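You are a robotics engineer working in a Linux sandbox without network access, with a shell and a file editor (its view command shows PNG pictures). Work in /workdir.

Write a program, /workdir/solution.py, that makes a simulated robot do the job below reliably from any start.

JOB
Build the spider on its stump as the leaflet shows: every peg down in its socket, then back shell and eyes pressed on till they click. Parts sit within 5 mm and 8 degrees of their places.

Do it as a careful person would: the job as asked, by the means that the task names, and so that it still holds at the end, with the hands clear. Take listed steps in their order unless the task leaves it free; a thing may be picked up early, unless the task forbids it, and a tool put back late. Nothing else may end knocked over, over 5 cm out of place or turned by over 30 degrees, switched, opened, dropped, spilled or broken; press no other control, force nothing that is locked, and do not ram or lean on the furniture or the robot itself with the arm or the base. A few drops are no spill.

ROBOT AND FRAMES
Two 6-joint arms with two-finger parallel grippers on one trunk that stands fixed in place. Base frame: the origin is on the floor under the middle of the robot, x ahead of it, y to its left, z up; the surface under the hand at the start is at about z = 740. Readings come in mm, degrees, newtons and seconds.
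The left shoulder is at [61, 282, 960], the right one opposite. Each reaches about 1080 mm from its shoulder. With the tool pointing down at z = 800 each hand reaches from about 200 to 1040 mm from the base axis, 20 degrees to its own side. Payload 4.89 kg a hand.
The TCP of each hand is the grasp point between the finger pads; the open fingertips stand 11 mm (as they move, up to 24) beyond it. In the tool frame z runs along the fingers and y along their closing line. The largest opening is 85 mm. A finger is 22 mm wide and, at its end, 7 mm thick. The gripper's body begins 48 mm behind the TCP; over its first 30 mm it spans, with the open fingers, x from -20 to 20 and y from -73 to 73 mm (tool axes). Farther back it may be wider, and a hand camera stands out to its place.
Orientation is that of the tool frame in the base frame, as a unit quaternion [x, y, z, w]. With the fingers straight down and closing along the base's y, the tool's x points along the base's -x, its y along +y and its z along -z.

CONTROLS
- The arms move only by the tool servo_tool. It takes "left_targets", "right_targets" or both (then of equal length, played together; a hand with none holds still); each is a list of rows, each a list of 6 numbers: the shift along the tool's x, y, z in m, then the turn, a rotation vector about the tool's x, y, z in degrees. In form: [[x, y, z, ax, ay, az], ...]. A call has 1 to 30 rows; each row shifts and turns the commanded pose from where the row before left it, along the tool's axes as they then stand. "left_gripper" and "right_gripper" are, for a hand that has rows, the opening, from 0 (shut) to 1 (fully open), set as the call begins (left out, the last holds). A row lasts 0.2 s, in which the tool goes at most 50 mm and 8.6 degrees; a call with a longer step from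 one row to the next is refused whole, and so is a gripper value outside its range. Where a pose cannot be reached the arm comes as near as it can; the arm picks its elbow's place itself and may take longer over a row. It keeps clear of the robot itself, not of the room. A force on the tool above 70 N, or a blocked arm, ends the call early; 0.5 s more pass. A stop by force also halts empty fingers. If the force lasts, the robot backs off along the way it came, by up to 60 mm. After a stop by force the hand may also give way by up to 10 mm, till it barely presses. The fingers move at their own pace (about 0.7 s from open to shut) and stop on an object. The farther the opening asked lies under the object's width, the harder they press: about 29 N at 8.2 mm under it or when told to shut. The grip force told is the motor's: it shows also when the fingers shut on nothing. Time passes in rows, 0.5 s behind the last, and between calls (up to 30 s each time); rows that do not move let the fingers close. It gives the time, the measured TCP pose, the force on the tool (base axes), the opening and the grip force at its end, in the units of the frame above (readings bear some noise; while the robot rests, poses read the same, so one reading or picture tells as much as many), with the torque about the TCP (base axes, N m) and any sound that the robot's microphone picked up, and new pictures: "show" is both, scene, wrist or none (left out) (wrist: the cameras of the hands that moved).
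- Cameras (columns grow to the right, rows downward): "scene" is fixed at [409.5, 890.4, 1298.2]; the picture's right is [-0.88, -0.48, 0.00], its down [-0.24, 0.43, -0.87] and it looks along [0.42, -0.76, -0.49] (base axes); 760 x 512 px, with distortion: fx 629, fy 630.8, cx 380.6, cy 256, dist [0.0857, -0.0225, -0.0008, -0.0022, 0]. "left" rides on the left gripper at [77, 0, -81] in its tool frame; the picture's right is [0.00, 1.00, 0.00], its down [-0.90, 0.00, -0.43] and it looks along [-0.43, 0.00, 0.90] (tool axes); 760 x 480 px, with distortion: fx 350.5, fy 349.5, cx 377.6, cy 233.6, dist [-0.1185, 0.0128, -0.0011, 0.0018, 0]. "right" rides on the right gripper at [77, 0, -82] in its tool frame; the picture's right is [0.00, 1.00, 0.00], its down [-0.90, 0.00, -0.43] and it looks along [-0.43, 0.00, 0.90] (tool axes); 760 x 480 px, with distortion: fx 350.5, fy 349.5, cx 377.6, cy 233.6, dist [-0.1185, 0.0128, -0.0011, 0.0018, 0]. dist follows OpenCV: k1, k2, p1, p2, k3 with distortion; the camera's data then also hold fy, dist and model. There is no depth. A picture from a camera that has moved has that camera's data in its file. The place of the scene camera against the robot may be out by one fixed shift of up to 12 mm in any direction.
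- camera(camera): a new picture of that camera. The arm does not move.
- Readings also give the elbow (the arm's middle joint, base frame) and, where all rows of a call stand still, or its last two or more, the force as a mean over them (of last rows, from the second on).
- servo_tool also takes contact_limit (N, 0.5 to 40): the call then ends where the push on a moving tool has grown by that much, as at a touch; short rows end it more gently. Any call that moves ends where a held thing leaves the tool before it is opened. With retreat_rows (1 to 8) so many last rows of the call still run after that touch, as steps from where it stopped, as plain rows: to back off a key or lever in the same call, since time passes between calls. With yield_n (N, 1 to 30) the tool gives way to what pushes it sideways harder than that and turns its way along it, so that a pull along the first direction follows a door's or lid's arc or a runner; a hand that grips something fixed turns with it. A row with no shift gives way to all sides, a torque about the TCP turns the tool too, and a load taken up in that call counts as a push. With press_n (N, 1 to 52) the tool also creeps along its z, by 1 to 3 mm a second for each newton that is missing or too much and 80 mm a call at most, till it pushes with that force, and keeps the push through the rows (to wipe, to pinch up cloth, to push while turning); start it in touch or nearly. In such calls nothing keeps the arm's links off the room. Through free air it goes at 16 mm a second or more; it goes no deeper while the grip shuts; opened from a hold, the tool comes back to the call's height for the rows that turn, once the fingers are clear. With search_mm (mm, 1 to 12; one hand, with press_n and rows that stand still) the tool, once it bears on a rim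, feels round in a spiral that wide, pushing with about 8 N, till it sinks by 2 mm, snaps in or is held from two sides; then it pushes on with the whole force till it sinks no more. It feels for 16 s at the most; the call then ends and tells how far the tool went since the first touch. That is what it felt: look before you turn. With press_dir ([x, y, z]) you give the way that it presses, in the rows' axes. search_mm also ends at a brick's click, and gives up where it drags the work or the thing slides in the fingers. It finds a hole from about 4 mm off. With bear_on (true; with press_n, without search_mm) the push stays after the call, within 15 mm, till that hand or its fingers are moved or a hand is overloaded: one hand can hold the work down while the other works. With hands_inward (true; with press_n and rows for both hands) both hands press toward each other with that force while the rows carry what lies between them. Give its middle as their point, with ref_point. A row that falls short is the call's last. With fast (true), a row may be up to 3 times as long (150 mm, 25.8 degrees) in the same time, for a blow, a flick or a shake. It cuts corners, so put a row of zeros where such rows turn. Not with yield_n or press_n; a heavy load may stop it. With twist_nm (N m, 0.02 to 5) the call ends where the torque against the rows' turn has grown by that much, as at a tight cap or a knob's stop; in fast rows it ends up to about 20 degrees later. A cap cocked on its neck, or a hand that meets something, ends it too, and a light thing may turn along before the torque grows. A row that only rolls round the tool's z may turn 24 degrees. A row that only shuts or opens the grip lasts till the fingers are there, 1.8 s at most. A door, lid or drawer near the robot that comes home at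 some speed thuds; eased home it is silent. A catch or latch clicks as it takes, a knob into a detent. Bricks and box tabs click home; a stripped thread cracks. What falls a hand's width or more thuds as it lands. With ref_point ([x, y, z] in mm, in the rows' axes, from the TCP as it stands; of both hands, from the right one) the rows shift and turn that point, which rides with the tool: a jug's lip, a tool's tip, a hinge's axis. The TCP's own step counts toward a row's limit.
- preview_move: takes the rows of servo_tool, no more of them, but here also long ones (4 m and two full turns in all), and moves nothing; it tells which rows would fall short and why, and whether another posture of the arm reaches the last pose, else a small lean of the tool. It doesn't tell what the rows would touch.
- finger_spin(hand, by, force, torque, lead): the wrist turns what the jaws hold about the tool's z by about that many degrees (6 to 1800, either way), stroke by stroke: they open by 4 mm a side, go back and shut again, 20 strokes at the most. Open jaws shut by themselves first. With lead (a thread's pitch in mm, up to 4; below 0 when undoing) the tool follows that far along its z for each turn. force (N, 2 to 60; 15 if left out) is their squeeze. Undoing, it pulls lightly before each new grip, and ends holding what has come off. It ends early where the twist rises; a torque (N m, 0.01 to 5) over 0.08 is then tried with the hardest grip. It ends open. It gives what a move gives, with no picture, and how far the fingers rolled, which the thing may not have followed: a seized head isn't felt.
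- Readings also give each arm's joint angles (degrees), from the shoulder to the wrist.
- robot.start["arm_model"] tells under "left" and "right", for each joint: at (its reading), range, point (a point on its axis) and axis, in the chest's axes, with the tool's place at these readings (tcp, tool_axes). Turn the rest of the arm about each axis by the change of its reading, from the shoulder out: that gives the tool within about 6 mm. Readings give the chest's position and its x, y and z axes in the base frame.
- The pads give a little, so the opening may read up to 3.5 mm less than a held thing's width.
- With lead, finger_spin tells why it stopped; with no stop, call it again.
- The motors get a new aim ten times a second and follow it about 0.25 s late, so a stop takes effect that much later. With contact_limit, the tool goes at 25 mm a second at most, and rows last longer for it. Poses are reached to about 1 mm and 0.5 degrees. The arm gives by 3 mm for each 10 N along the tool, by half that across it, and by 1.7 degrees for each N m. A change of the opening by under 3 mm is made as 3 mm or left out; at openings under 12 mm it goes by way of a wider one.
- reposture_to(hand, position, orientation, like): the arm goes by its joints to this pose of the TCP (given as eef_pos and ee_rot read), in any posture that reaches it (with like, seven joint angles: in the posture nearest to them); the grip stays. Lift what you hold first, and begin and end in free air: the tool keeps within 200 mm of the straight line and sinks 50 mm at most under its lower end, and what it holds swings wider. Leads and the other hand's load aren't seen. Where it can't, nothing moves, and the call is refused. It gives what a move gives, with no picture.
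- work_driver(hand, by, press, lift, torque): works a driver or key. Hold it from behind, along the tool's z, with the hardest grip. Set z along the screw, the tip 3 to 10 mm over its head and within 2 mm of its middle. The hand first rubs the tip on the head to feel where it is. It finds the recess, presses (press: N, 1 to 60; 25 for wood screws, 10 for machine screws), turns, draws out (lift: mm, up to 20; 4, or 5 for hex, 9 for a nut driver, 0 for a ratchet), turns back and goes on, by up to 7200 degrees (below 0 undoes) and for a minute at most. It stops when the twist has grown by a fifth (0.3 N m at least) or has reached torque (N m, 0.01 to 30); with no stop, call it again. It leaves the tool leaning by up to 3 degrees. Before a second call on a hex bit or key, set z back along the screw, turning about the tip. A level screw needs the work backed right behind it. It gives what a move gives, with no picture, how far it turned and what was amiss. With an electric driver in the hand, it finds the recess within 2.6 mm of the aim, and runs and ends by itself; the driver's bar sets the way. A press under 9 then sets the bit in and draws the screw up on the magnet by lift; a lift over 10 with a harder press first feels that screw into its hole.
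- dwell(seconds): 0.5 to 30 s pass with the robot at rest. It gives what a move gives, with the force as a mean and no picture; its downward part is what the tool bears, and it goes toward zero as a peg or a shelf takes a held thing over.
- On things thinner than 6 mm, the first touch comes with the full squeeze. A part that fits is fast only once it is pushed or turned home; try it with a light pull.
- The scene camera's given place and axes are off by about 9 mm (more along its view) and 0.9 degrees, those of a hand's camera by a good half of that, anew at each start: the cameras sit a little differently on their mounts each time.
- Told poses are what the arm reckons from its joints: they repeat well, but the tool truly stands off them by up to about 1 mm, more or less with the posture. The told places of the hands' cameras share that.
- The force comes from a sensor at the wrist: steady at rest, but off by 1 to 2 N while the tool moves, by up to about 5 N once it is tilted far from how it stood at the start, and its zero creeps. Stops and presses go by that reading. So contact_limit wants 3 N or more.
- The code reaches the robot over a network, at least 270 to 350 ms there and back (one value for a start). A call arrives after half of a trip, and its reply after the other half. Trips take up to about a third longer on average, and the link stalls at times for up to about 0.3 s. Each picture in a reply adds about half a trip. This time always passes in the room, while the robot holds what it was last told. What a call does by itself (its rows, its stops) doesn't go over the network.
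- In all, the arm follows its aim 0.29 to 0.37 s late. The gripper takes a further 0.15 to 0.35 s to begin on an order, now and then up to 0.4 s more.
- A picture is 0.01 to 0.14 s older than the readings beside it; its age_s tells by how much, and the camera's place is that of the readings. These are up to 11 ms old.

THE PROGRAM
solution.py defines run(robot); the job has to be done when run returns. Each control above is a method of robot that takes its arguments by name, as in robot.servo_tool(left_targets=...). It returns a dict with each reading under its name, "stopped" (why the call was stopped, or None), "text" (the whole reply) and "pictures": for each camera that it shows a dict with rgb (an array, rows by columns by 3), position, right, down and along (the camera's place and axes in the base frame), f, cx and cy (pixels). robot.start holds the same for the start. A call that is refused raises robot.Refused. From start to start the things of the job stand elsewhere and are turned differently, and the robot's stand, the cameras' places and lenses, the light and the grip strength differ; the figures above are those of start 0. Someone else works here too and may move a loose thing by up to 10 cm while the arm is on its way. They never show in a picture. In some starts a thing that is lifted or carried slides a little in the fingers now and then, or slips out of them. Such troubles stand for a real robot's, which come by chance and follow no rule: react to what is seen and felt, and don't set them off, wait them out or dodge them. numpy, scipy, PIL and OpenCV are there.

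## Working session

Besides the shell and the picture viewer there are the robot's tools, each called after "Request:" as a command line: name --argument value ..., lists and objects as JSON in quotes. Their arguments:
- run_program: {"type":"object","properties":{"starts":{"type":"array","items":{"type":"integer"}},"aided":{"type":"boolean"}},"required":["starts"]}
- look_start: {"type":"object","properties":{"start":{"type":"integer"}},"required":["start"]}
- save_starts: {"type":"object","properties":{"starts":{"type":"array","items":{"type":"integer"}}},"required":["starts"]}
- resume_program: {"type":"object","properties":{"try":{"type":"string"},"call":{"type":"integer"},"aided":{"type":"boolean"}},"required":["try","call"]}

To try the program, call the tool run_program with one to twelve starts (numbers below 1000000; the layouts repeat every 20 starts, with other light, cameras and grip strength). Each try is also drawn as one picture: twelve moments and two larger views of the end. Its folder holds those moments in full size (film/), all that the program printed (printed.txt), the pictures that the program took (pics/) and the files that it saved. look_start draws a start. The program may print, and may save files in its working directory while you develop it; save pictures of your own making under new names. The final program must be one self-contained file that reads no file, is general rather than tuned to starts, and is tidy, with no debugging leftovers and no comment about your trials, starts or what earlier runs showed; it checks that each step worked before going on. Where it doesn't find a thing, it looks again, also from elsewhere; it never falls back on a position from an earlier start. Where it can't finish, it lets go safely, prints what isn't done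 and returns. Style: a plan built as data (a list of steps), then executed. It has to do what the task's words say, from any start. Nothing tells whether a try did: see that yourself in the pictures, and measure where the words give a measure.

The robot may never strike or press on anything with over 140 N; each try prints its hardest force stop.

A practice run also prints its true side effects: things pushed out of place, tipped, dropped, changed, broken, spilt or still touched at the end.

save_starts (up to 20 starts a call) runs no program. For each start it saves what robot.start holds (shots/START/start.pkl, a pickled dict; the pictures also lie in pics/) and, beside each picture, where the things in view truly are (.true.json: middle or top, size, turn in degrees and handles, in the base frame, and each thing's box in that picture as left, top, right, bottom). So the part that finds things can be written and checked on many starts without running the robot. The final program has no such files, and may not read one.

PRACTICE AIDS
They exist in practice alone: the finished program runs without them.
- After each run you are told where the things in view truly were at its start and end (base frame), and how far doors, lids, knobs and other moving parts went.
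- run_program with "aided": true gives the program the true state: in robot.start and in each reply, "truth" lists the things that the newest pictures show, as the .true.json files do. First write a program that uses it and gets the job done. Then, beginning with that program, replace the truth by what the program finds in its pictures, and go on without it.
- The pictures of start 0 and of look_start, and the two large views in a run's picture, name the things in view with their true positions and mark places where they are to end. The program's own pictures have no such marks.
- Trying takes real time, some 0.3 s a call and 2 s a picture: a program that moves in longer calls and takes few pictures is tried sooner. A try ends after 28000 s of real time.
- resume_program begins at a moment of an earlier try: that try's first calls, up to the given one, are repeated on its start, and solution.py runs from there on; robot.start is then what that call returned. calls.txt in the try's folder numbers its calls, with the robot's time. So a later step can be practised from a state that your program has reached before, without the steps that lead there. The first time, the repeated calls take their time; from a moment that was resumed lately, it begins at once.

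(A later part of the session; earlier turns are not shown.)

```bash
cd /workdir; cat src/d_hand.py src/e_calib.py src/f_bench.py
```

```text
# ---------------------------------------------------------------- moving an arm

STILL = [0.0] * 6
HOVER = 45.0  # how far back from a grip the hand looks at it
TRAVEL_Z = 925.0  # TCP height at which a held leg's foot clears the spider's knees


class Failure(Exception):
    """A step that did not work."""


def tool_pose(pos, yaw=0.0, lean=0.0):
    """The fingers down, leaning by lean toward the heading yaw; the camera trails behind."""
    return frame(pos, yaw, -lean) @ DOWN


def raised(T):
    """The tool pose T drawn back to the height of travel."""
    return backed(T, max(TRAVEL_Z - T[2, 3], 0) / max(-T[2, 2], 0.5))


def aimed(point, distance, yaw=0.0, lean=0.0):
    """The tool pose whose camera has the point at that distance, just clear of the fingers."""
    tool = tool_pose((0, 0, 0), yaw, lean)
    return shifted(tool, *(point - apply(tool @ CAMERA_ON_TOOL, np.array([0, -0.2, 0.98]) * distance)))


class Hand:
    """An arm with its gripper and camera. pose is the pose that it was last sent to."""

    def __init__(self, robot, name):
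        self.robot, self.name, self.side = robot, name, 1 if name == "left" else -1
        self.base = np.add(robot.start["chest position"], robot.start["arm_model"][name]["point"][0])
        self.home = tool_pose((560, 430 * self.side, 980))
        self.mount = np.eye(4)  # the camera's true place against its told one
        self.stump = None  # the stump's pose as this arm reckons it
        self.part = self.grasp = self.width = None  # what it holds, the tool's pose in that part's frame, the gap
        self.clicks = 0
        self.reading = robot.start
        self.pose = self.picture().tool

    @property
    def opening(self):
        return self.reading[self.name + "_width"]

    @property
    def force(self):
        return np.array(self.reading[self.name + "_contact_force"])

    def measured(self):
        T = np.eye(4)
        T[:3, :3] = Rotation.from_quat(self.reading[self.name + "_ee_rot"]).as_matrix()
        T[:3, 3] = self.reading[self.name + "_eef_pos"] + self.bias
        return T

    def picture(self):
        view = View(self.reading["pictures"][self.name], self, self.opening)
        self.bias = view.tool[:3, 3] - self.reading[self.name + "_eef_pos"]
        return view

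    def look(self):
        self.servo([STILL], show="wrist")
        return self.picture()

    def arm(self, T):
        """The middles of the three wrist joints, the arm's swing and the wrist's roll."""
        wrist = T[:3, 3] - 242 * T[:3, 2]
        x, y, _ = wrist - self.base
        swing = np.arctan2(y, x) + self.side * np.arcsin(134 / max(np.hypot(x, y), 135))
        inward = self.side * np.array([np.sin(swing), -np.cos(swing), 0])
        ahead = self.side * np.cross(inward, T[:3, 2])
        ahead /= norm(ahead) + 1e-9
        roll = np.arctan2(np.cross(ahead, T[:3, 0]) @ T[:3, 2], -ahead @ T[:3, 0])
        return wrist - np.cumsum([0 * ahead, 100 * ahead, 134 * inward], axis=0), np.degrees(swing), np.degrees(roll)

    def reaches(self, *poses, spare=0.0):
        return all(300 < norm(joints[-1] - self.base) < 811 - spare and abs(roll) < 172 - spare / 2
                   for joints, _, roll in map(self.arm, poses))

    def angles(self, T):
        """The tool's yaw, counted the way round that the wrist allows, and its tip about its own x and y."""
        x, y, z, w = Rotation.from_matrix((T @ DOWN)[:3, :3]).as_quat()
        _, swing, roll = self.arm(T)
        yaw = swing + roll + wrap(2 * np.degrees(np.arctan2(z, w)) - swing - roll)
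        return np.r_[yaw, untwist(frame(yaw=-yaw) @ T @ DOWN)[3:5]]

    def path(self, poses, step):
        """Poses a row apart along the straight lines through the given ones."""
        path = []
        for pair in zip(poses, poses[1:]):
            start, end = (np.r_[T[:3, 3], self.angles(T)] for T in pair)
            change = end - start
            count = int(max(norm(change[:3]) / step, (abs(change[3]) + norm(change[4:])) / 8)) + 1
            path += [frame(x[:3], x[3]) @ twist((0, 0, 0, *x[4:], 0)) @ DOWN
                     for x in np.linspace(start, end, count + 1)[1:]]
        return path

    def rows(self, targets, step):
        path = self.path([self.pose, *targets], step)
        return [untwist(inv(at) @ to) * (1e-3, 1e-3, 1e-3, 1, 1, 1) for at, to in zip([self.pose] + path, path)]

    def servo(self, rows, opening=None, **options):
        """Play the rows; tells why the call was stopped, if it was."""
        if opening is not None:
            options[self.name + "_gripper"] = float(np.clip(opening / 85, 0, 1))
        options[self.name + "_targets"] = [[float(v) for v in row] for row in rows]
        try:
            self.reading = self.robot.servo_tool(**options)
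        except self.robot.Refused as refusal:
            raise Failure(f"a move of the {self.name} arm was refused: {refusal}") from refusal
        self.clicks += any(line.startswith("heard") and ("snap" in line or "click" in line)
                           for line in self.reading["text"].splitlines())
        for row in rows:
            self.pose = self.pose @ twist(np.multiply(row, (1e3, 1e3, 1e3, 1, 1, 1)))
        off = untwist(inv(self.pose) @ self.measured())
        if self.reading["stopped"] or "press_n" in options or norm(off[:3]) > 4 or norm(off[3:]) > 2:
            self.pose = self.measured()
        if self.part and self.opening < self.width - 4:
            part = self.give_up()
            part.lost = True
            raise Failure(f"the {part.kind.name} has slipped out of the fingers")
        return self.reading["stopped"]

    def move(self, *targets, step=40.0, opening=None):
        """Go through the poses in straight lines, in free air, and learn from where the tool lands."""
        for way in (targets, targets[-1:]):
            rows = self.rows(way, step) + [STILL] * 2
            for first in range(0, len(rows), 30):
                if self.servo(rows[first:first + 30], opening):
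                    raise Failure(f"the {self.name} arm was stopped: {self.reading['stopped']}")
            if norm(self.pose[:3, 3] - targets[-1][:3, 3]) < 2:
                break
        else:
            raise Failure(f"the {self.name} arm fell short of its goal")
        self.pose = self.pose @ twist(0.4 * untwist(inv(self.pose) @ self.measured()))

    def feel(self, target, force, step):
        """Go toward the pose and stop at a touch; tells whether there was one."""
        rows = self.rows([target], step)
        return any(self.servo(rows[first:first + 30], contact_limit=force) for first in range(0, len(rows), 30))

    def push(self, force):
        """Press straight down with a force, then ease off."""
        rest, down = self.force[2], -self.pose[2, :3]
        self.servo([STILL] * 3, press_n=force, press_dir=list(down))
        for _ in range(3):
            if self.force[2] - rest > 2:
                self.servo([np.r_[-down * (self.force[2] - rest) / 2000, 0, 0, 0]] + [STILL] * 3)
        self.pose = self.measured()

    def travel(self, target, opening=None):
        """Go to the pose over the top of everything on the bench."""
        way = [raised(self.pose), raised(target)]
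        if not self.reaches(*self.path(way, 40)):
            way[1:1] = [shifted(T, -100, 60 * self.side) for T in way]
        self.move(*way, target, opening=opening)

    def grip(self, opening):
        self.servo([STILL], opening)
        return self.opening

    def hold(self, part, grasp):
        self.part, self.grasp, self.width = part, grasp, self.opening

    def give_up(self):
        """The part counts as no longer held, and as being where the fingers had it."""
        part, self.part = self.part, None
        part.pose = self.pose @ inv(self.grasp)
        return part

    def release(self, room=7):
        """Open the fingers and draw them back."""
        self.give_up()
        self.grip(self.width + room)
        self.move(backed(self.pose, HOVER), step=12)

    def park(self):
        if norm(self.pose[:3, 3] - self.home[:3, 3]) > 10:
            self.travel(self.home)


# ---------------------------------------------------------------- the cameras' mounts

CALIBRATION_VIEWS = [  # distance, yaw, lean
    (170, 0, 15), (150, 0, 35), (150, 90, 0), (150, -90, 0), (160, 90, 30), (160, -90, 30), (150, 140, 0),
    (170, 45, 30), (170, -45, 30), (150, -140, 0), (200, 0, 25), (160, 60, 15), (160, -60, 15),
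]


def locate_stump(view, guess, span):
    """The stump as this one picture has it, given a guess that is good to the span."""
    matches = search_near([view], STUMP, guess, span, span / 2, 3)
    return best_fit(fit_pose([view], STUMP, pose, (3, 3, 6, 0.5, 0.5, 3), reaches=(5, 4, 3, 2, 1.5))
                    for _, pose in matches)


def solve_mount(hand, views, poses):
    """Set the camera's true mount and the stump's pose from the poses that single views gave."""
    seen = [inv(view.pose) @ pose for view, pose in zip(views, poses)]
    stump = frame((*np.mean([p[:2, 3] for p in poses], 0), SEAT_Z), heading(poses[0]))

    def unpack(x):
        return twist(x[:6]), stump @ frame(x[6:9], x[9])

    def misses(x):
        mount, pose = unpack(x)
        out = [untwist(inv(pose) @ view.told @ mount @ s) / (0.25, 0.25, 0.3, 0.3, 0.3, 0.15)
               for view, s in zip(views, seen)]
        return np.concatenate(out + [x / (8, 8, 8, 1, 1, 1, 50, 50, 1.0, 5)])

    hand.mount, hand.stump = unpack(least_squares(misses, np.zeros(10), loss="soft_l1").x)


def calibrate(hand, guess):
    """Look at the stump from several sides to learn where the camera sits; gives the views, or none."""
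    stations = [(yaw, aimed(apply(guess, (-10, 0, 0)), distance, yaw, lean))
                for distance, yaw, lean in CALIBRATION_VIEWS]
    stations = [station for station in stations if hand.reaches(station[1], raised(station[1]), spare=6)]
    views, poses = [], []
    for tried, (_, tool) in enumerate(stations[:1] + sorted(stations[1:7], key=lambda s: s[0]) + stations[7:]):
        if len(views) >= 7 or tried >= len(views) + 3:
            break
        hand.travel(tool, 85)
        view = hand.look()
        fit = locate_stump(view, poses[0] if poses else guess, 20 if poses else 30)
        if fit.support > 0.6:
            views.append(view)
            poses.append(fit.pose)
    if len(views) < 4:
        return []
    for _ in range(2):
        solve_mount(hand, views, poses)
        poses = [fit_pose([view], STUMP, hand.stump, (3, 3, 6, 0.5, 0.5, 3)).pose for view in views]
    solve_mount(hand, views, poses)
    return views


# ---------------------------------------------------------------- what is on the bench

KIT = {ABDOMEN: 1, LONG_LEG: 4, SHORT_LEG: 4, FEELER: 2, SHELL: 1, EYE: 2}
WORK_AREA = (850, 0, 0), (350, 700)  # its middle and half its size
OVERVIEWS = [  # x, y out to the hand's side, yaw to that side, lean; the later rounds are for what is still missing
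    [(640, 300, 0, 0), (780, 450, 0, 0), (780, 150, 0, 0)],
    [(860, 300, 0, 10), (760, 20, -30, 10), (700, 520, 30, 0), (560, 150, 0, 0)],
    [(800, 380, -90, 0), (780, 220, 90, 0), (740, 80, -60, 0), (560, 450, 0, 0)],
]


class Part:
    """A thing where it was last seen, and the seat that it has been fitted to."""

    def __init__(self, kind, pose):
        self.kind, self.pose, self.seat, self.lost = kind, pose, None, False

    @property
    def body(self):
        return self.kind.pieces, self.pose

    @property
    def core(self):
        return apply(self.pose, self.kind.hold)

    @property
    def fallen(self):
        return tilt(self.pose) > 10 or abs(self.pose[2, 3] - (BENCH_Z if self.kind.round else SEAT_Z)) > 4


class Bench:
    """The hands, and what they have seen."""

    def __init__(self, robot):
        self.hands = [Hand(robot, "left"), Hand(robot, "right")]
        self.stump, self.parts, self.fixtures = None, [], []
        self.bare = self.clutter = np.zeros((0, 3))

    def of_kind(self, kind):
        return [part for part in self.parts if part.kind is kind]

    def things(self, without=None):
        return [thing for thing in self.fixtures + self.parts if thing is not without]

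    def bodies(self, near, without=None):
        """The things that may hide something at that pose, as (pieces, pose)."""
        return [thing.body for thing in self.things(without) if norm(thing.pose[:3, 3] - near[:3, 3]) < 150]

    def cloud(self, without=None):
        return np.vstack([apply(thing.pose, thing.kind.cloud) for thing in self.things(without)])

    def vacant(self, part, pose):
        """Whether no other part is known to be where the part would be at that pose."""
        return all(norm(other.core - apply(pose, part.kind.hold)) > 10 for other in self.parts if other is not part)

    def other(self, hand):
        return self.hands[hand is self.hands[0]]

    def use(self, hand):
        """Get the other arm out of this one's way."""
        self.other(hand).park()

    def overviews(self, stations):
        views = []
        for hand in self.hands:
            self.use(hand)
            for x, y, yaw, lean in stations:
                tool = tool_pose((x, y * hand.side, 1010), yaw * hand.side, lean)
                if hand.reaches(tool):
                    hand.travel(tool, 85)
                    views.append(hand.look())
        return views

    def map_floor(self, views):
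        """Note where the bare top shows, and stand columns on large unknown things."""
        centre, half = WORK_AREA
        cells = lattice(centre, half, 10) + (0, 0, BENCH_Z)
        samples = [view.shows("bench", cells) for view in views]
        bare = np.any([seen & (match > 0.5) for match, seen in samples], axis=0)
        unknown = np.any([seen for _, seen in samples], axis=0) & ~bare
        unknown &= cKDTree(self.cloud()[:, :2]).query(cells[:, :2])[0] > 20
        large = uniform_filter(unknown.reshape(-1, half[0] // 5 + 1).astype(float), 11) > 0.62
        unknown &= binary_dilation(large, iterations=4).ravel()
        unknown |= large.ravel()
        self.bare = cells[bare]
        self.clutter = np.vstack([cells[unknown] + (0, 0, z) for z in range(0, 270, 20)])


def slack(kind):
    """How far a standing part may be off a rough pose, for each shift and turn."""
    return np.array((4, 4, 0.3, 0.3, 0.3, 0) if kind.round else (4, 4, 0.5, 1, 1, 4))


def standing(kind):
    """The poses at the origin that a part has as it stands on the bench or in its rack."""
    if kind.round:
        return [frame((0, 0, BENCH_Z))]
    return [frame((0, 0, SEAT_Z), yaw, 0 if kind is ABDOMEN else 1) for yaw in range(0, 360, 5)]


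def find_parts(bench, views, kind):
    """Add the parts of a kind that are still missing, as far as the pictures show them."""
    places = lattice(*WORK_AREA, 3)
    if len(bench.clutter):
        places = places[cKDTree(bench.clutter).query(places + (0, 0, BENCH_Z), distance_upper_bound=12)[0] > 12]
    missing = KIT[kind] - len(bench.of_kind(kind))
    marks, found = kind.marks + (kind.stand.marks if kind.stand else []), []
    for score, pose in search(views, marks, places, standing(kind), KIT[kind] + 3, 14.0):
        fit = fit_pose(views, kind, pose, slack(kind), bench.bodies(pose), (3, 2, 1.5))
        found.append((score ** 2 * fit.support, fit.pose))
    for merit, pose in sorted(found, key=lambda f: -f[0]):
        apart = all(norm(part.core - apply(pose, kind.hold)) > 14 for part in bench.parts)
        if missing and apart and merit > 0.27:
            bench.parts.append(Part(kind, pose))
            if kind.stand:
                bench.fixtures.append(Part(kind.stand, frame((*pose[:2, 3], SEAT_Z), heading(pose))))
            missing -= 1


def find_stump(bench, views):
    """Find the stump and learn the cameras' mounts on it."""
    turns = [frame((0, 0, SEAT_Z), yaw) for yaw in range(0, 360, 8)]
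    for _, guess in search(views, STUMP.marks, lattice((780, 0, 0), (180, 400), 4), turns, 3, 60.0):
        for hand in sorted(bench.hands, key=lambda hand: -hand.side * guess[1, 3]):
            bench.use(hand)
            if not calibrate(hand, guess):
                break
            guess = hand.stump
        else:
            middle = np.mean([hand.stump[:3, 3] for hand in bench.hands], axis=0)
            bench.stump = Part(STUMP, frame(middle, heading(guess)))
            bench.fixtures.append(bench.stump)
            return


def survey(bench):
    """Find the stump and every part, looking from further places while something is missing."""
    views = [hand.picture() for hand in bench.hands]
    for stations in OVERVIEWS:
        views = views[-6:] + bench.overviews(stations)
        if bench.stump is None:
            find_stump(bench, views)
        if bench.stump is None:
            continue
        bench.map_floor(views)
        for kind in KIT:
            find_parts(bench, views, kind)
        if len(bench.parts) == sum(KIT.values()):
            return
    raise Failure("the stump or some of the parts were not found")
```

```bash
cd /workdir; cat src/g_choose.py src/i_run.py
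```

```text
# ---------------------------------------------------------------- choosing a hand and a grip

MEETING = np.array([590.0, 0, 950])  # where the hands show and pass parts to each other
STEEPEST = 56.0  # how far the tool may lean near the bench
TIPS = {SHELL: (0, 22), EYE: (0, 22, 90, 110)}  # let go at 22 degrees, a part rights itself; an eye can also lie
Grip = namedtuple("Grip", "grasp width opening effort")  # grasp: the tool's pose in the part's frame
Choice = namedtuple("Choice", "cost part hand grip spin goal then", defaults=(None, None, 0, None, None))


def cheapest(choices):
    return min(choices, key=lambda choice: choice.cost)


def fitting_grips(kind):
    """The grips in which a part can be put on its seat, the easiest first."""
    leans = (0, 8, -8, 16, -16) if kind.round else (-8, 0, -16, 8, -24, 16, 24, 32)
    for lean in leans:
        slant = np.sin(np.radians(lean))
        tool = tool_pose(kind.hold + (7 * slant * kind.round, 0, 0), 0, lean)
        grasp = backed(tool, fingertip(kind.width) - kind.reach + 9 * abs(slant))
        yield Grip(grasp, kind.width, kind.width + 14, abs(lean - leans[0]) / 10)


@functools.lru_cache(maxsize=None)
def handle_grips(kind):
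    """All grips on a part's handles. A round part is spun instead of its grips, and may lie off the pads' middle."""
    grips, asides = [], (0, 4, -4, 7.5, -7.5) if kind.round else (0,)
    for handle in kind.handles:
        opening = handle.width + 8
        for reach, lean, sign, aside, spin in itertools.product(
                handle.reaches, handle.leans, (1, -1), asides, handle.spins):
            tool = handle.pose @ tool_pose((0, 0, 0), spin, sign * lean)
            grasp = tool @ frame((aside, 0, reach - fingertip(handle.width)))
            if gaps(gripper(opening).pieces, grasp, kind.cloud[::3]).min() > 1:
                effort = 0.3 * (handle.reaches[0] - reach) + aside ** 2 / 30 + abs(lean - handle.leans[0]) / 200
                grips.append(Grip(grasp, handle.width, opening, effort))
    return grips


def leaning(tool):
    return 180 - tilt(tool)


def crowding(bench, hand, tool, opening, cloud):
    """The cost of coming to a tool pose and leaving it: it grows as room shrinks and is endless without any."""
    if leaning(tool) > STEEPEST:
        return np.inf
    pieces = gripper(opening).pieces
    heights = [apply(tool, piece.points)[:, 2].min() - BENCH_Z for piece in pieces]
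    floor = min(6 * min(heights), min(heights[FINGER_PIECES:]))
    way = [tool, backed(tool, HOVER / 2), backed(tool, HOVER), shifted(tool, z=20)]
    if floor < 1 or not hand.reaches(*way, shifted(tool, z=HOVER), raised(tool), spare=3):
        return np.inf
    near, gap = cloud[norm(cloud - tool[:3, 3]) < 170], floor
    for T in way:
        gap = min(gap, gaps(pieces, T, near).min(initial=50))
        if gap < 1:
            return np.inf
    gap = min(gap, min(norm(cloud - joint).min() for joint in hand.arm(tool)[0]) - 55)
    doubt = gaps(pieces, tool, bench.clutter[norm(bench.clutter - tool[:3, 3]) < 200]).min(initial=50)
    strain = sum(not hand.reaches(*way, spare=spare) for spare in (10, 25)) + abs(hand.angles(tool)[0]) / 250
    return np.inf if gap < 1 else 8 / gap + 4 * ramp(doubt, 25, -25) + 0.5 * strain + (leaning(tool) / 35) ** 2


def best_spin(bench, hand, spins, pose, grasp, opening, cloud):
    """The least crowding of a grip on a part at a pose, and the spin of the part that gives it."""
    return min((crowding(bench, hand, pose @ frame(yaw=spin) @ grasp, opening, cloud), spin) for spin in spins)


def putting(bench, hand, part, grip, goal, cloud, tip=0.0):
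    """The choice for bringing a part that is held in that grip to a goal, a round one maybe tipped on its edge."""
    tipped = frame(pitch=tip * np.sign(grip.grasp[0, 2]))
    if tip:
        tipped = shifted(tipped, z=-apply(tipped, part.kind.cloud)[:, 2].min())
    spins = part.kind.spins[::6 if goal[2, 3] < SEAT_Z - 10 else 1]
    cost, spin = best_spin(bench, hand, spins, goal, tipped @ grip.grasp, grip.width + 7, cloud)
    return Choice(grip.effort + cost + tip / 10, part, hand, grip, 0, goal @ frame(yaw=spin) @ tipped)


def direct_choice(bench, parts, goals):
    """The choice for the first goal to be served, such that the other parts suit the other goals."""
    kind, table = parts[0].kind, [[Choice(np.inf, part) for _ in goals] for part in parts]
    clouds = [bench.cloud(part) for part in parts]
    cloud = clouds[0] if len(parts) == 1 else bench.cloud()
    for grip, hand in itertools.product(fitting_grips(kind), bench.hands):
        if all(choice.cost <= grip.effort + 0.5 for row in table for choice in row):
            continue
        takes = [best_spin(bench, hand, kind.spins, part.pose, grip.grasp, grip.opening, others)
                 for part, others in zip(parts, clouds)]
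        if min(takes)[0] == np.inf:
            continue
        for j, goal in enumerate(goals):
            put = putting(bench, hand, parts[0], grip, goal, cloud)
            for row, part, (cost, spin) in zip(table, parts, takes):
                row[j] = cheapest([row[j], put._replace(cost=cost + put.cost, part=part, spin=spin)])
    rows, columns = linear_sum_assignment([[min(choice.cost, 1000) for choice in row] for row in table])
    return table[rows[columns.argmin()]][columns.min()]


def free_spot(bench, part):
    """A bare place for a loose part, in easy reach and clear of the spider to be."""
    places, stump = bench.bare, bench.stump.pose[:3, 3]
    side = np.sign(part.pose[1, 3] - stump[1])
    taken = np.vstack([bench.cloud(part), bench.clutter])[:, :2]
    free = (cKDTree(taken).query(places[:, :2])[0] > 70) & (norm(places - stump) > 215)
    free &= cKDTree(places).query_ball_point(places, 45, return_length=True) > 64
    if not free.any():
        raise Failure("there is no free place on the bench")
    return frame(places[free][norm(places[free] - (stump + (-150, 260 * side, 0))).argmin()])


def passing(giver, grip, then):
    """The choice for passing a part on to the hand and grip of another choice; both tools come from above."""
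    given, taken = grip.grasp, then.grip.grasp
    angle = np.degrees(np.arccos(np.clip(given[:3, 2] @ taken[:3, 2], -1, 1)))
    if not 70 < angle < 150:
        return Choice(np.inf, then.part)
    up, left = -unit(given[:3, 2] + taken[:3, 2]), giver.side * unit(taken[:3, 2] - given[:3, 2])
    pose = frame(MEETING)
    pose[:3, :3] = np.cross(left, up), left, up
    pose = pose @ frame(-(given[:3, 3] + taken[:3, 3]) / 2)
    if not all(hand.reaches(pose @ grasp, backed(pose @ grasp, 2 * HOVER), spare=20)
               for hand, grasp in ((giver, given), (then.hand, taken))):
        return Choice(np.inf, then.part)
    cloud = apply(given, gripper(grip.opening).cloud)
    gap = min(gaps(gripper(then.grip.opening).pieces, backed(taken, back), cloud).min() for back in (0, 20))
    cost = np.inf if gap < 4 else grip.effort + then.cost + 6 + 20 / gap + abs(angle - 90) / 50
    return Choice(cost, then.part, giver, grip, 0, pose, then)


def rescue_choice(bench, part, goals=()):
    """The choice for taking a part by a handle and passing it on toward a goal.

    A round part goes to a free spot instead: stood up if that can be done, else passed on or laid down."""
    kind, cloud, best = part.kind, bench.cloud(part), Choice(np.inf, part)
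    goals = [free_spot(bench, part)] if kind.round else goals
    thens = {hand: sorted((putting(bench, bench.other(hand), part, grip, goal, cloud)
                           for grip in fitting_grips(kind) for goal in goals), key=lambda choice: choice.cost)
             for hand in bench.hands}

    def onward(hand, grip):
        ways = [putting(bench, hand, part, grip, goals[0], cloud, tip) for tip in TIPS.get(kind, ())]
        return cheapest(ways + [passing(hand, grip, then) for then in thens[hand][:8] if kind is not EYE])

    for grip, hand in itertools.product(sorted(handle_grips(kind), key=lambda grip: grip.effort), bench.hands):
        lean = min(leaning(part.pose @ frame(yaw=spin) @ grip.grasp) for spin in kind.spins)
        if lean > STEEPEST or grip.effort + (lean / 35) ** 2 + 1 > best.cost:
            continue
        cost, spin = best_spin(bench, hand, kind.spins, part.pose, grip.grasp, grip.opening, cloud)
        if grip.effort + cost < best.cost:
            way = onward(hand, grip)
            best = cheapest([best, way._replace(cost=way.cost + cost, spin=spin)])
    return best


def next_choice(bench, kind, seats):
    """The choice for the next part of a kind; fallen parts go first."""
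    parts = [part for part in bench.of_kind(kind) if part.seat is None]
    goals = [bench.stump.pose @ seat for seat in seats]
    choice = direct_choice(bench, [part for part in parts if part.fallen] or parts, goals)
    return choice if choice.hand else rescue_choice(bench, choice.part, goals)


# ---------------------------------------------------------------- the plan

SPARE_TRIES = 7


def shift_part(bench, choose):
    """Take a part and bring it to the goal of the choice: a seat, or else a spot on the bench."""
    choice = take(bench, choose)
    part, kind = choice.part, choice.part.kind
    if choice.then:
        choice = pass_on(bench, choice)
        if not kind.round:
            inspect(bench, choice.hand)
    if choice.goal[2, 3] < SEAT_Z - 10:
        set_down(choice.hand, choice.goal)
    elif (place_cap if kind.round else place_peg)(bench, choice.hand, choice.goal):
        part.seat = inv(bench.stump.pose) @ choice.goal
    else:
        part.lost = True


def work_off(bench, pending, choose):
    """Shift parts till nothing is pending; after a mishap, empty the hands and find the parts again."""
    for _ in range(len(pending()) + SPARE_TRIES):
        try:
            empty_hands(bench)
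            for part in bench.parts:
                if part.lost:
                    seek(bench, part)
            if pending():
                shift_part(bench, lambda: choose(pending()))
            if not pending():
                return
        except Failure as trouble:
            print(f"Trying again: {trouble}.")
    raise Failure("the tries are used up")


def clear(bench):
    """Move the loose parts that lie where the limbs will stand, or too close to them to be taken later."""
    spider = np.vstack([apply(bench.stump.pose @ seat, kind.cloud) for kind in SEATS for seat in SEATS[kind]])

    def in_the_way():
        return [part for part in bench.parts if part.kind.round
                and (part.lost or norm(spider[:, :2] - part.pose[:2, 3]).min() < 28 + part.kind.width)]

    work_off(bench, in_the_way, lambda parts: rescue_choice(bench, parts[0]))


def fit(bench, kind):
    """Fill every seat of a kind with a part."""
    def empty_seats():
        filled = [part.seat[:3, 3] for part in bench.of_kind(kind) if part.seat is not None]
        return [seat for seat in SEATS[kind] if all(norm(seat[:3, 3] - place) > 1 for place in filled)]

    work_off(bench, empty_seats, lambda seats: next_choice(bench, kind, seats))


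def unseated(bench):
    """The fitted parts that a look round the spider does not show on their seats."""
    parts = [part for part in bench.parts if part.seat is not None]
    for distance in (260, 210):
        views = look_round(bench, bench.stump.pose[:3, 3], distance) if parts else []
        parts = [part for part in parts if not seated(bench, views, part, views[0].hand.stump @ part.seat)]
    return parts


def check_pegs(bench):
    """Fit anew whatever does not sit right, while the shell still leaves the pegs free."""
    for _ in range(3):
        parts = unseated(bench)
        if not parts:
            return
        for part in parts:
            part.seat = None
        for kind in dict.fromkeys(part.kind for part in parts):
            fit(bench, kind)
    raise Failure("not every peg is seen to be down")


def check_all(bench):
    parts = unseated(bench)
    if parts:
        raise Failure("not seen to sit right: " + ", ".join(part.kind.name for part in parts))


def withdraw(bench):
    empty_hands(bench)
    for hand in bench.hands:
        hand.park()


SEATS = {ABDOMEN: ABDOMEN_SOCKETS, LONG_LEG: LONG_SOCKETS, SHORT_LEG: SHORT_SOCKETS, FEELER: FEELER_SOCKETS,
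         SHELL: SHELL_SEATS, EYE: EYE_SEATS}
PLAN = [
    ("find the stump and the parts", survey),
    ("clear the bench round the stump", clear),
    ("fit the abdomen", fit, ABDOMEN),
    ("fit the long legs", fit, LONG_LEG),
    ("fit the short legs", fit, SHORT_LEG),
    ("fit the feelers", fit, FEELER),
    ("check that every peg is down", check_pegs),
    ("press on the back shell", fit, SHELL),
    ("press on the eyes", fit, EYE),
    ("check the whole spider", check_all),
    ("take the hands away", withdraw),
]


def run(robot):
    bench = Bench(robot)
    for done, (_, step, *arguments) in enumerate(PLAN):
        try:
            step(bench, *arguments)
        except Failure as trouble:
            print(f"Stopped: {trouble}. Not done: " + "; ".join(name for name, *_ in PLAN[done:-1]))
            with contextlib.suppress(Failure):
                withdraw(bench)
            return
    print("The spider is built.")
```

```bash
cd /workdir; cat src/h_act.py; cat dbg.py dv.py sv.py rep.py t35.py
```

```text
# ---------------------------------------------------------------- seeing a part again

SEEN = 0.5  # the share of its outline that must be borne out for a part to count as seen
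CLOSE_REACHES = (8, 5, 3, 2, 1.5)
SIDES = [(0, 5), (70, 10), (-70, 10), (0, 30), (35, 30), (-35, 30), (130, 10), (-130, 10)]  # yaw, lean
SEARCH_SHIFTS = [(0, 0), (0, -220), (0, 220), (-180, 0), (0, -440), (0, 440)]


def look_round(bench, point, distance):
    """Pictures of a point from up to four sides."""
    cloud = bench.cloud()
    stations = {hand: [tool for tool in (aimed(point, distance, *side) for side in SIDES)
                       if crowding(bench, hand, tool, 85, cloud) < 4][:4] for hand in bench.hands}
    hand = max(bench.hands, key=lambda hand: (len(stations[hand]), hand.side * point[1]))
    bench.use(hand)
    views = []
    for tool in sorted(stations[hand], key=lambda tool: hand.angles(tool)[0]):
        hand.travel(tool, 85)
        views.append(hand.look())
    return views


def locate(bench, views, part, span):
    """Look for a part within span mm of where it was, and lying as it did; tells whether it was seen."""
    kind, bodies = part.kind, bench.bodies(part.pose, part)
    matches = [] if part.fallen else search_near(views, kind, part.pose, span, 0 if kind.round else 8, 3, 8.0)
    guesses = [part.pose] + [pose for _, pose in matches if bench.vacant(part, pose)]
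    fit = best_fit(fit_pose(views, kind, pose, slack(kind), bodies, CLOSE_REACHES) for pose in guesses)
    if fit.support > SEEN:
        part.pose = fit.pose
    return fit.support > SEEN


def spot_lying(bench, part, point, distance, span):
    """Look round a point for a part that may lie in any way within the span; gives the best fit."""
    kind, bodies = part.kind, [thing.body for thing in bench.things(part)]
    views = look_round(bench, point, distance)
    if len(views) < 2:
        return Fit(None, 0.0)
    for view in views:
        view.mask(bodies, 5)
    places, known = lattice((*point[:2], BENCH_Z + 45), (span, span, 42), 3), cKDTree(bench.cloud(part))
    best, fit = 0.0, Fit(None, 0.0)
    for guess in search_freely(views, kind, places, 20):
        if not kind.round:
            guess = polish(views, kind, guess, (1.5, 1.5, 1.5, 5, 5, 5))
        room = (4, 4, 4, 12, 12, 0 if kind.round else 12)
        trial = fit_pose(views, kind, guess, room, bench.bodies(guess, part), (6, 4, 3, 2, 1.5), kind.hold)
        cloud = apply(trial.pose, kind.cloud)
        height = cloud[:, 2].min() - BENCH_Z
        borne = ramp(min(height, known.query(cloud)[0].min()), 8, 3) * ramp(height, -9, -4)
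        merit = trial.support * borne * colour_score(views, kind.inner, trial.pose[None])[0] ** 0.5
        if merit > best and bench.vacant(part, trial.pose):
            best, fit = merit, trial
    return fit


def settled(kind, pose):
    """A round part's pose made exact if it stands or lies on the bench."""
    for angle in (0, 90, 180) if kind.round else ():
        exact = frame(apply(pose, kind.hold)) @ upright_along(pose[:3, 2]) @ frame(pitch=angle - tilt(pose))
        exact = exact @ frame(-kind.hold)
        height = apply(exact, kind.cloud)[:, 2].min() - BENCH_Z
        if abs(tilt(pose) - angle) < 12 and abs(height) < 3:
            return shifted(exact, z=-height)
    return pose


def seek(bench, part):
    """Find a part that has fallen or been moved: from high up, further and further afield, then from close by."""
    for shift in SEARCH_SHIFTS:
        point = np.r_[part.core[:2] + shift, BENCH_Z + 20]
        fit = spot_lying(bench, part, point, 300, 220)
        if fit.support > 0.3:
            fit = spot_lying(bench, part, apply(fit.pose, part.kind.cloud.mean(0)), 190, 70)
        if fit.support > SEEN:
            part.pose, part.lost = settled(part.kind, fit.pose), False
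            return
    raise Failure(f"the {part.kind.name} is not to be seen")


def seated(bench, views, part, seat):
    """Whether the pictures show a part down on a seat; its pose becomes what they show."""
    kind, bodies = part.kind, bench.bodies(seat, part)
    if kind.round:
        guesses, room = [shifted(seat, z=z) for z in (0, 5)], (1, 1, 1, 1, 1, 0)
    else:
        guesses, room = [seat @ frame((0, 0, z), pitch=1 + 0.55 * z) for z in (0, 6, PEG_LENGTH)], (1, 1, 1.5, 2, 2, 2)
    fit = best_fit(fit_pose(views, kind, pose, room, bodies) for pose in guesses)
    off = untwist(inv(seat) @ fit.pose)
    if fit.support > SEEN:
        part.pose = fit.pose
    return fit.support > SEEN and norm(off[:3]) < 3 and norm(off[3:]) < 5


# ---------------------------------------------------------------- taking a part

def close_on(hand, tool, grip):
    """Go in round a part and shut the fingers; if it is not between them, draw back. Tells whether it is."""
    hand.move(backed(tool, 25))
    if hand.feel(tool, 6, 8):
        hand.move(backed(hand.pose, 1.5))
    if norm(hand.pose[:3, 3] - tool[:3, 3]) < 3.5 and abs(hand.grip(0) - grip.width) < 3:
        return True
    hand.grip(grip.opening)
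    hand.move(backed(hand.pose, HOVER), step=15)
    return False


def take(bench, choose):
    """Pick up the part of a choice, choosing anew if it has been moved; gives the choice."""
    for _ in range(5):
        choice = choose()
        hand, part, grip = choice.hand, choice.part, choice.grip
        if hand is None:
            raise Failure(f"no hand can get at the {part.kind.name}")
        bench.use(hand)
        part.pose = expected = part.pose @ frame(yaw=choice.spin)
        hand.travel(backed(part.pose @ grip.grasp, HOVER), grip.opening)
        view = hand.look()
        if not (locate(bench, [view], part, 8) or locate(bench, [view], part, 130)):
            seek(bench, part)
        elif norm(part.pose[:3, 3] - expected[:3, 3]) < 6 and close_on(hand, part.pose @ grip.grasp, grip):
            view = hand.look()
            fit = fit_pose([view], part.kind, part.pose, 0.4 * slack(part.kind), bench.bodies(part.pose, part))
            hand.hold(part, inv(fit.pose if fit.support > SEEN else part.pose) @ view.tool)
            hand.move(shifted(hand.pose, z=18), step=5)
            return choice
    raise Failure(f"the {part.kind.name} could not be taken")


def examine(bench, hand, room):
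    """Find how a part lies in the fingers, from the cameras of both hands.

    Gives the shift from this arm's reckoning to the other's, which shows at the finger pads."""
    kind, own, side = hand.part.kind, hand.look(), bench.other(hand).look()
    held, holder = own.tool @ inv(hand.grasp), [(own.gripper.pieces, own.tool)]
    pads = fit_pose([side], own.gripper, own.tool, (2, 2, 2, 0.1, 0.1, 0.1), [(kind.pieces, held)], CLOSE_REACHES)
    shift = pads.pose @ inv(own.tool) if pads.support > SEEN else np.eye(4)
    side.told = inv(shift) @ side.told
    side.mask(holder, 1)
    guesses = [held] + [polish([own, side], kind, held, scale * np.array(room)) for scale in (0.5, 1, 2)]
    guesses += [held @ frame(kind.hold, roll=roll) @ frame(-kind.hold) for roll in (12, -12) if kind is ABDOMEN]
    fit = best_fit(fit_pose([own, side], kind, pose, room, holder, CLOSE_REACHES, kind.hold) for pose in guesses)
    if fit.support < 0.4:
        raise Failure(f"the {kind.name} is not to be seen in the fingers")
    hand.grasp = inv(fit.pose) @ own.tool
    return shift


def inspect(bench, hand):
    """Show a pegged part to the other hand, which sees it from the side."""
    kind, other = hand.part.kind, bench.other(hand)
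    pose = frame(MEETING, roll=-45 * hand.side) @ frame(-kind.hold)
    hand.travel(pose @ hand.grasp)
    other.travel(aimed(apply(pose, kind.hold * (1, 1, 0.3)), 210, 90 * hand.side, 15), 85)
    examine(bench, hand, (3, 1, 4, 8, 8, 8) if kind is ABDOMEN else (3, 0.3, 4, 1, 8, 1))
    other.park()


def pass_on(bench, choice):
    """Pass the held part to the other hand; gives that hand's choice."""
    giver, then = choice.hand, choice.then
    taker, grip = then.hand, then.grip
    giver.travel(shifted(giver.pose, *(MEETING - giver.pose[:3, 3])))
    giver.move(choice.goal @ choice.grip.grasp)
    taker.travel(backed(choice.goal @ grip.grasp, 2 * HOVER), grip.opening)
    for _ in range(3):
        tool = examine(bench, giver, (2, 2, 2, 5, 5, 5)) @ giver.pose @ inv(giver.grasp) @ grip.grasp
        taker.move(backed(tool, 2 * HOVER))
        if close_on(taker, tool, grip):
            taker.hold(choice.part, grip.grasp)
            giver.release(8)
            giver.move(backed(giver.pose, HOVER))
            giver.park()
            return then
    taker.park()
    raise Failure(f"the {choice.part.kind.name} could not be passed to the other hand")


def set_down(hand, pose):
    """Lower the held part till the bench bears it, and let go."""
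    tool = pose @ hand.grasp
    hand.travel(shifted(tool, z=25))
    hand.feel(shifted(tool, z=-8), 4, 2)
    part = hand.part
    hand.release()
    if part.kind.round and tilt(pose) < 30:
        part.pose = frame((*part.core[:2], BENCH_Z))
    part.lost = part.fallen or not part.kind.round


def empty_hands(bench):
    """Lay whatever a hand still holds on a free spot."""
    for hand in bench.hands:
        part = hand.part
        if part:
            bench.use(hand)
            pose = tool_pose((0, 0, 0), hand.arm(hand.home)[1]) @ inv(hand.grasp)
            if part.kind.round and tilt(pose) < STEEPEST:
                pose = frame(yaw=heading(pose))
            cloud = apply(pose, part.kind.cloud)
            foot = np.r_[cloud[:, :2].mean(0), cloud[:, 2].min()]
            set_down(hand, shifted(pose, *(free_spot(bench, part)[:3, 3] - foot)))


# ---------------------------------------------------------------- fitting a part

DEPTHS = (11.0, 9.9, 8.8, 7.0, 4.5, 2.0, -0.6)  # heights of a peg's shoulder over its socket, step by step
AIMS = [(0, 0), (0, 0), (0, 0), (0.7, 0), (-0.7, 0), (0, 0.7), (0, -0.7), (0, 0),
        (0.8, 0.7), (-0.8, -0.7), (-0.8, 0.7), (0.8, -0.7)]


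def sight(bench, hand, goal):
    """Hold the part over its goal and see both in one picture; gives the seat, and whether the part has not slid."""
    part, kind = hand.part, hand.part.kind
    seat = inv(bench.stump.pose) @ goal
    eye = (hand.grasp @ CAMERA_ON_TOOL)[:3, 3]
    ahead = 15 if kind.round else -12 + 28.5 * eye[0] / (eye[2] + PEG_LENGTH)  # a peg shows against the grey plate
    hand.travel(hand.stump @ seat @ frame((ahead, 0, 40)) @ hand.grasp)
    view = hand.look()
    part.pose = view.tool @ inv(hand.grasp)
    room = (0.3, 0.3, 1, 0.5, 1.5, 0) if kind.round else (0.5, 0.3, 0.5, 0.5, 1.5, 0.5)
    held = fit_pose([view], kind, part.pose, room, bench.bodies(goal, part), pivot=kind.hold)
    steady = held.support > (0.6 if kind.stand is RACK else SEEN) and norm(held.pose[:3, 3] - part.pose[:3, 3]) < 1.5
    if held.support > SEEN:
        hand.grasp = inv(held.pose) @ view.tool
    room = (0.6, 0.6, 0.2, 0.05, 0.05, 0.3)
    stump = fit_pose([view], STUMP, hand.stump, room, bench.bodies(goal, bench.stump), (3, 2, 1.5))
    return stump.pose @ seat, steady


def probe(bench, hand, seat):
    """Lower a peg into its socket by small steps, since a few newtons turn the part in the fingers."""
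    tool = seat @ frame((0.25, 0, 0)) @ hand.grasp
    hand.move(shifted(tool, z=20), shifted(tool, z=13.5), step=8)
    hand.servo([STILL] * 4)
    rest = hand.force
    for height in DEPTHS:
        hand.servo(hand.rows([shifted(tool, z=height)], 5) + [STILL] * 3)
        if (hand.force - rest)[2] > 2.2:
            break
    return height < 3 and seated(bench, [hand.look()], hand.part, seat)


def press(hand, seat):
    """Set a cap on its stud and press, harder and harder, till it clicks."""
    tool, clicks = seat @ hand.grasp, hand.clicks
    hand.move(shifted(tool, z=20), shifted(tool, z=10), step=8)
    hand.feel(shifted(tool, z=-2), 4, 1)
    if hand.clicks == clicks and hand.measured()[2, 3] - tool[2, 3] > 3.8:
        return False
    for force in (12, 18, 24, 30, 36):
        if hand.clicks == clicks:
            hand.push(force)
    return hand.clicks > clicks


def place_peg(bench, hand, goal):
    """Put the held part's peg into the goal's socket and let go; tells whether it is seen to sit there."""
    part = hand.part
    for tries, aim in enumerate(AIMS):
        seat, steady = sight(bench, hand, goal)
        if not steady or tries in (2, 7):
            inspect(bench, hand)
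            seat, _ = sight(bench, hand, goal)
        if probe(bench, hand, seat @ frame((*aim, 0))):
            hand.release()
            return seated(bench, [hand.look()], part, seat)
        hand.move(shifted(hand.pose, z=16), step=5)
    raise Failure(f"the {part.kind.name} would not go into its socket")


def place_cap(bench, hand, goal):
    """Press the held part on the goal's stud till it clicks, and let go."""
    part = hand.part
    for aim in AIMS[1:7]:
        seat, steady = sight(bench, hand, goal)
        if not steady:
            raise Failure(f"the {part.kind.name} has slid in the fingers")
        if press(hand, seat @ frame((*aim, 0))):
            hand.release()
            return True
        hand.move(shifted(hand.pose, z=16), step=5)
    raise Failure(f"the {part.kind.name} would not click on")


# ---- development only
import pickle as _pk, time as _time, sys as _sys
_LOG=[];_F=open('dev.txt','w')
def note(*a):
    print(*[np.round(x,2).tolist() if isinstance(x,(np.ndarray,float,np.floating)) else x for x in a],file=_F,flush=True)
_picture=Hand.picture;_servo=Hand.servo;_fit=fit_pose;_NC=[0]
def _who(n=2):
    f=_sys._getframe(n);out=[]
    while f and len(out)<2:
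        nm=f.f_code.co_name
        if not nm.startswith(('_','<')) and nm not in('look','move','travel','grip','feel','best_fit','g','ch'): out.append(nm)
        f=f.f_back
    return '<'.join(out)
def _dpicture(self):
    v=_picture(self);v.tag=len(_LOG);pic=dict(v.lens);cv2.imwrite(f'v{v.tag}.png',pic['rgb'][:,:,::-1],[16,1]);pic['rgb']=None
    tr=self.reading.get('truth')
    _LOG.append(dict(hand=self.name,pic=pic,w=self.opening,mount=self.mount.copy(),stump=self.stump,truth=tr,t=self.reading['time_s'],who=_who(),fits=[],call=_NC[0],
        part=self.part and self.part.kind.name,grasp=self.grasp))
    note(f'[{v.tag}] call',_NC[0],_who(),self.name,self.reading['time_s'],v.tool[:3,3].round(1),'w',self.opening)
    return v
def _dservo(self,rows,opening=None,**o):
    r=_servo(self,rows,opening,**o);_NC[0]+=1
    ex=[l[:200] for l in self.reading['text'].split('\n') if not l.startswith(('left','right','chest','time')) and 'picture' not in l[:30] and not l.startswith('truth')]
    if ex or r: note('   ! call',_NC[0],self.reading['time_s'],_who(),[e[:75] if 'changed by as much' in e else e for e in ex],self.measured()[:3,3].round(1),self.force,self.opening)
    elif _who().startswith(('probe','press','push')): note('     ',_who(),self.measured()[:3,3].round(1),self.force,self.opening)
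    return r
def _dfit(views,model,pose,*a,**k):
    r=_fit(views,model,pose,*a,**k);nm=getattr(model,'name','stump' if model is STUMP else 'pads');w=_who()
    if 'calibrate' not in w and 'find_parts' not in w and 'spot_lying' not in w:
        note('   fit',w,nm,[v.tag for v in views],'d',untwist(inv(pose)@r.pose),'s',r.support,'at',r.pose[:3,3].round(1))
    for v in views: _LOG[v.tag]['fits'].append((nm,pose,r.pose,r.support,w))
    return r
def _wrap(name):
    f=globals()[name]
    def g(bench,hand,*a):
        g0=hand.grasp;K=hand.part.kind;n=len(_LOG)
        try: return f(bench,hand,*a)
        finally:
            c=frame(K.hold);sup=[x[3] for e in _LOG[n:] for x in e['fits'] if x[0]==K.name]
            note('   HELD',name,K.name,len(_LOG)-1,untwist(inv(c)@g0@inv(hand.grasp)@c),max(sup,default=0.))
    globals()[name]=g
_wrap('sight');_wrap('examine')
_take=take
def take(bench,choose):
    def ch():
        t=_time.process_time();c=choose()
        note('CHOICE',c.part.kind.name,c.part.core,'tilt',round(tilt(c.part.pose)),'cost',float(c.cost),c.hand and (c.hand.name,c.grip.width,'lean',round(leaning(c.grip.grasp)),'goal',c.goal[:3,3].round().tolist(),round(tilt(c.goal)),'pass' if c.then else ''),round(_time.process_time()-t))
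        return c
    return _take(bench,ch)
_spot=spot_lying
def spot_lying(bench,part,*a):
    r=_spot(bench,part,*a);note('SPOT',part.kind.name,a[0],a[1],r.support,r.pose is not None and (apply(r.pose,part.kind.hold).round(1).tolist(),round(tilt(r.pose))))
    _LOG[-1]['spot']=(part.kind.name,r.pose);return r
_print=print
def print(*a,**k):
    _print(*a,**k)
    if 'file' not in k: _print('PRINT',*a,file=_F,flush=True)
Hand.picture=_dpicture;Hand.servo=_dservo;fit_pose=_dfit
def _save(): _pk.dump(_LOG,open('log.pkl','wb'))
_run=run
def run(robot):
    try: _run(robot)
    except BaseException:
        import traceback;note(traceback.format_exc());print(traceback.format_exc()[-600:])
    finally: _save()
from main import *
import os,pickle,time,glob
np.set_printoptions(precision=2,suppress=True,linewidth=200)
KINDS={k.name:k for k in (LONG_LEG,SHORT_LEG,FEELER,ABDOMEN,SHELL,EYE)};KINDS['stump']=STUMP
class H:
    def __init__(s,m=np.eye(4)): s.mount=m
def load(run):
    f=glob.glob(f'/workdir/runs/{run}*/log.pkl')[0]
    log=pickle.load(open(f,'rb'))
    for h in('left','right'):
        fs=sorted(glob.glob(f[:-7]+f'pics/*_{h}.png'),key=lambda n:int(n.split('/')[-1].split('_')[0]))
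        for e,n in zip([e for e in log if e['hand']==h],fs): e['file']=n
    for k,e in enumerate(log):
        if os.path.exists(f[:-7]+f'v{k}.png'): e['file']=f[:-7]+f'v{k}.png'
    return log
def lastmount(log,hand): return [e['mount'] for e in log if e['hand']==hand][-1]
def view(log,k,mount=None):
    e=log[k];p=dict(e['pic']);p['rgb']=cv2.imread(e['file'])[:,:,::-1]
    v=View(p,H(lastmount(log,e['hand']) if mount is None else mount),e['w']);v.tag=k;return v
def draw(view,items,centre=None,size=(240,240),k=3,bodies=(),label='',wire=()):
    if centre is None: c=np.array([380,240])
    else: c=view.pixels(np.array(centre,float))
    x0=int(np.clip(c[0]-size[0]/2,0,760-size[0]));y0=int(np.clip(c[1]-size[1]/2,0,480-size[1]))
    im=np.clip(view.lens['rgb'][y0:y0+size[1],x0:x0+size[0],::-1]*1.0,0,255)
    im=(255*(im/255)**0.8).astype(np.uint8)
    im=cv2.resize(im,None,fx=k,fy=k,interpolation=cv2.INTER_CUBIC)
    for model,pose in items:
        P,N,T=outline(view,model.pieces,pose,bodies)
        for q in view.pixels(apply(pose,P)):
            cv2.circle(im,tuple(np.rint((((q-[x0,y0])+.5)*k-.5)*16).astype(int)),14 if k>1 else 8,(0,255,0),-1,cv2.LINE_AA,4)
    for pieces,pose in wire:
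        for p in pieces:
            w=apply(pose,p.points)
            if apply(inv(view.pose),w)[:,2].min()<5: continue
            q=((view.pixels(w)-[x0,y0]+.5)*k-.5).astype(np.int32)
            cv2.polylines(im,[cv2.convexHull(q)],True,(255,255,0),1)
    im=im[::-1,::-1].copy();cv2.putText(im,label,(3,14),0,.5,(255,0,255),1,cv2.LINE_AA);return im
def sheet(ims,n,f='/workdir/tmp/z.jpg'):
    ims=list(ims)
    while len(ims)%n: ims.append(ims[0]*0)
    cv2.imwrite(f,np.vstack([np.hstack(ims[i:i+n]) for i in range(0,len(ims),n)]),[1,88])
from dv import *
import sys
# sv.py run kind k1 k2 ... : draws the best fit of that kind in each picture
log=load(sys.argv[1]);K=KINDS[sys.argv[2]];ims=[]
for k in map(int,sys.argv[3:]):
    e=log[k];v=view(log,k);fs=[f for f in e['fits'] if f[0]==K.name];f=max(fs,key=lambda f:f[3]) if fs else None
    P=f[2] if f else None
    if f and 'examine' in f[4] and e['part'] is None:
        pf=[x for x in e['fits'] if x[0]=='pads'][0]
        if pf[3]>.5: P=pf[2]@inv(pf[1])@P
    side=f and 'examine' in f[4] and e['part'] is None
    ims.append(draw(v,[(K,P)] if f else [],apply(P,K.cloud.mean(0) if side else K.hold*.4) if f else None,(225,225),2,label=f"{k} {e['who'][:22]} {f[3] if f else 0:.2f}"))
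sheet(ims,4)
import sys,re,glob
for d in sys.argv[1:]:
  for f in sorted(glob.glob(f'/workdir/runs/{d}*/dev.txt')):
    L=open(f).read().split('\n');out=[];ok=0;kind=''
    for i,l in enumerate(L):
        m=re.match(r'   HELD (\w+) (.*?) (\d+) (\[.*?\]) ([\d.]+)',l)
        if m:
            d=eval(m[4]);n=0
            for q in L[i+1:]:
                if q.startswith('['):break
                n+=q.startswith('      pr')
            big=max(map(abs,d[:3]))>.8 or abs(d[4])>1.5 or float(m[5])<.6
            if m[1]=='examine': out.append(f"EX{m[3]}:{float(m[5]):.2f}({','.join(f'{x:.0f}' for x in d)})")
            elif big or (m[2][:2] not in('ba','ey') and n<9): out.append(f"{m[2][:2]}{m[3]}:{float(m[5]):.2f}({d[0]:.1f},{d[2]:.1f},{d[4]:.1f})n{n}")
            else: ok+=1
        if l.startswith('   !') and 'snap' not in l and 'changed by as much' not in l: out.append('\n     '+l[4:200]+'\n    ')
        if l.startswith(('SPOT','PRINT','DROP')) and 'is built' not in l: out.append('\n     '+l[:170])
        if l.startswith('CHOICE'):
            m=re.search(r"'goal', \[.*?, .*?, ([\d.]+)\]",l)
            if not m or not 775<float(m[1])<805 or 'pass' in l: out.append('\n     '+l.replace("'",'')[:170])
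    t=[l for l in L if l.startswith('[')][-1].split()[5]
    print('==',f.split('/')[-2],'t',t,'plain',ok,'snaps',sum('snap' in l for l in L),' '.join(out),'|',open(f[:-7]+'printed.txt').read().split('Not done')[0].strip().split('\n')[-1][-200:])
from dv import *
log=load('015_start30');K=SHORT_LEG;ims=[]
for k in (71,73,78):
    e=log[k];v=view(log,k);P=v.tool@inv(log[73 if k==71 else k]['grasp']);c=frame(K.hold)
    for R in ((5,),(5,3,2,1.5),(3,2,1.5),(1.5,)):
        f=fit_pose([v],K,P,(0.5, 0.3, 0.5, 0.5, 1.5, 0.5),(),R,K.hold);print(k,R,untwist(inv(P@c)@f.pose@c),round(f.support,2))
    ims.append(draw(v,[(K,P)],apply(P,(5,0,5)),(70,70),8,label=str(k)))
sheet(ims,3)
print([ (f[0],f[3],f[4]) for f in log[73]['fits']])
```

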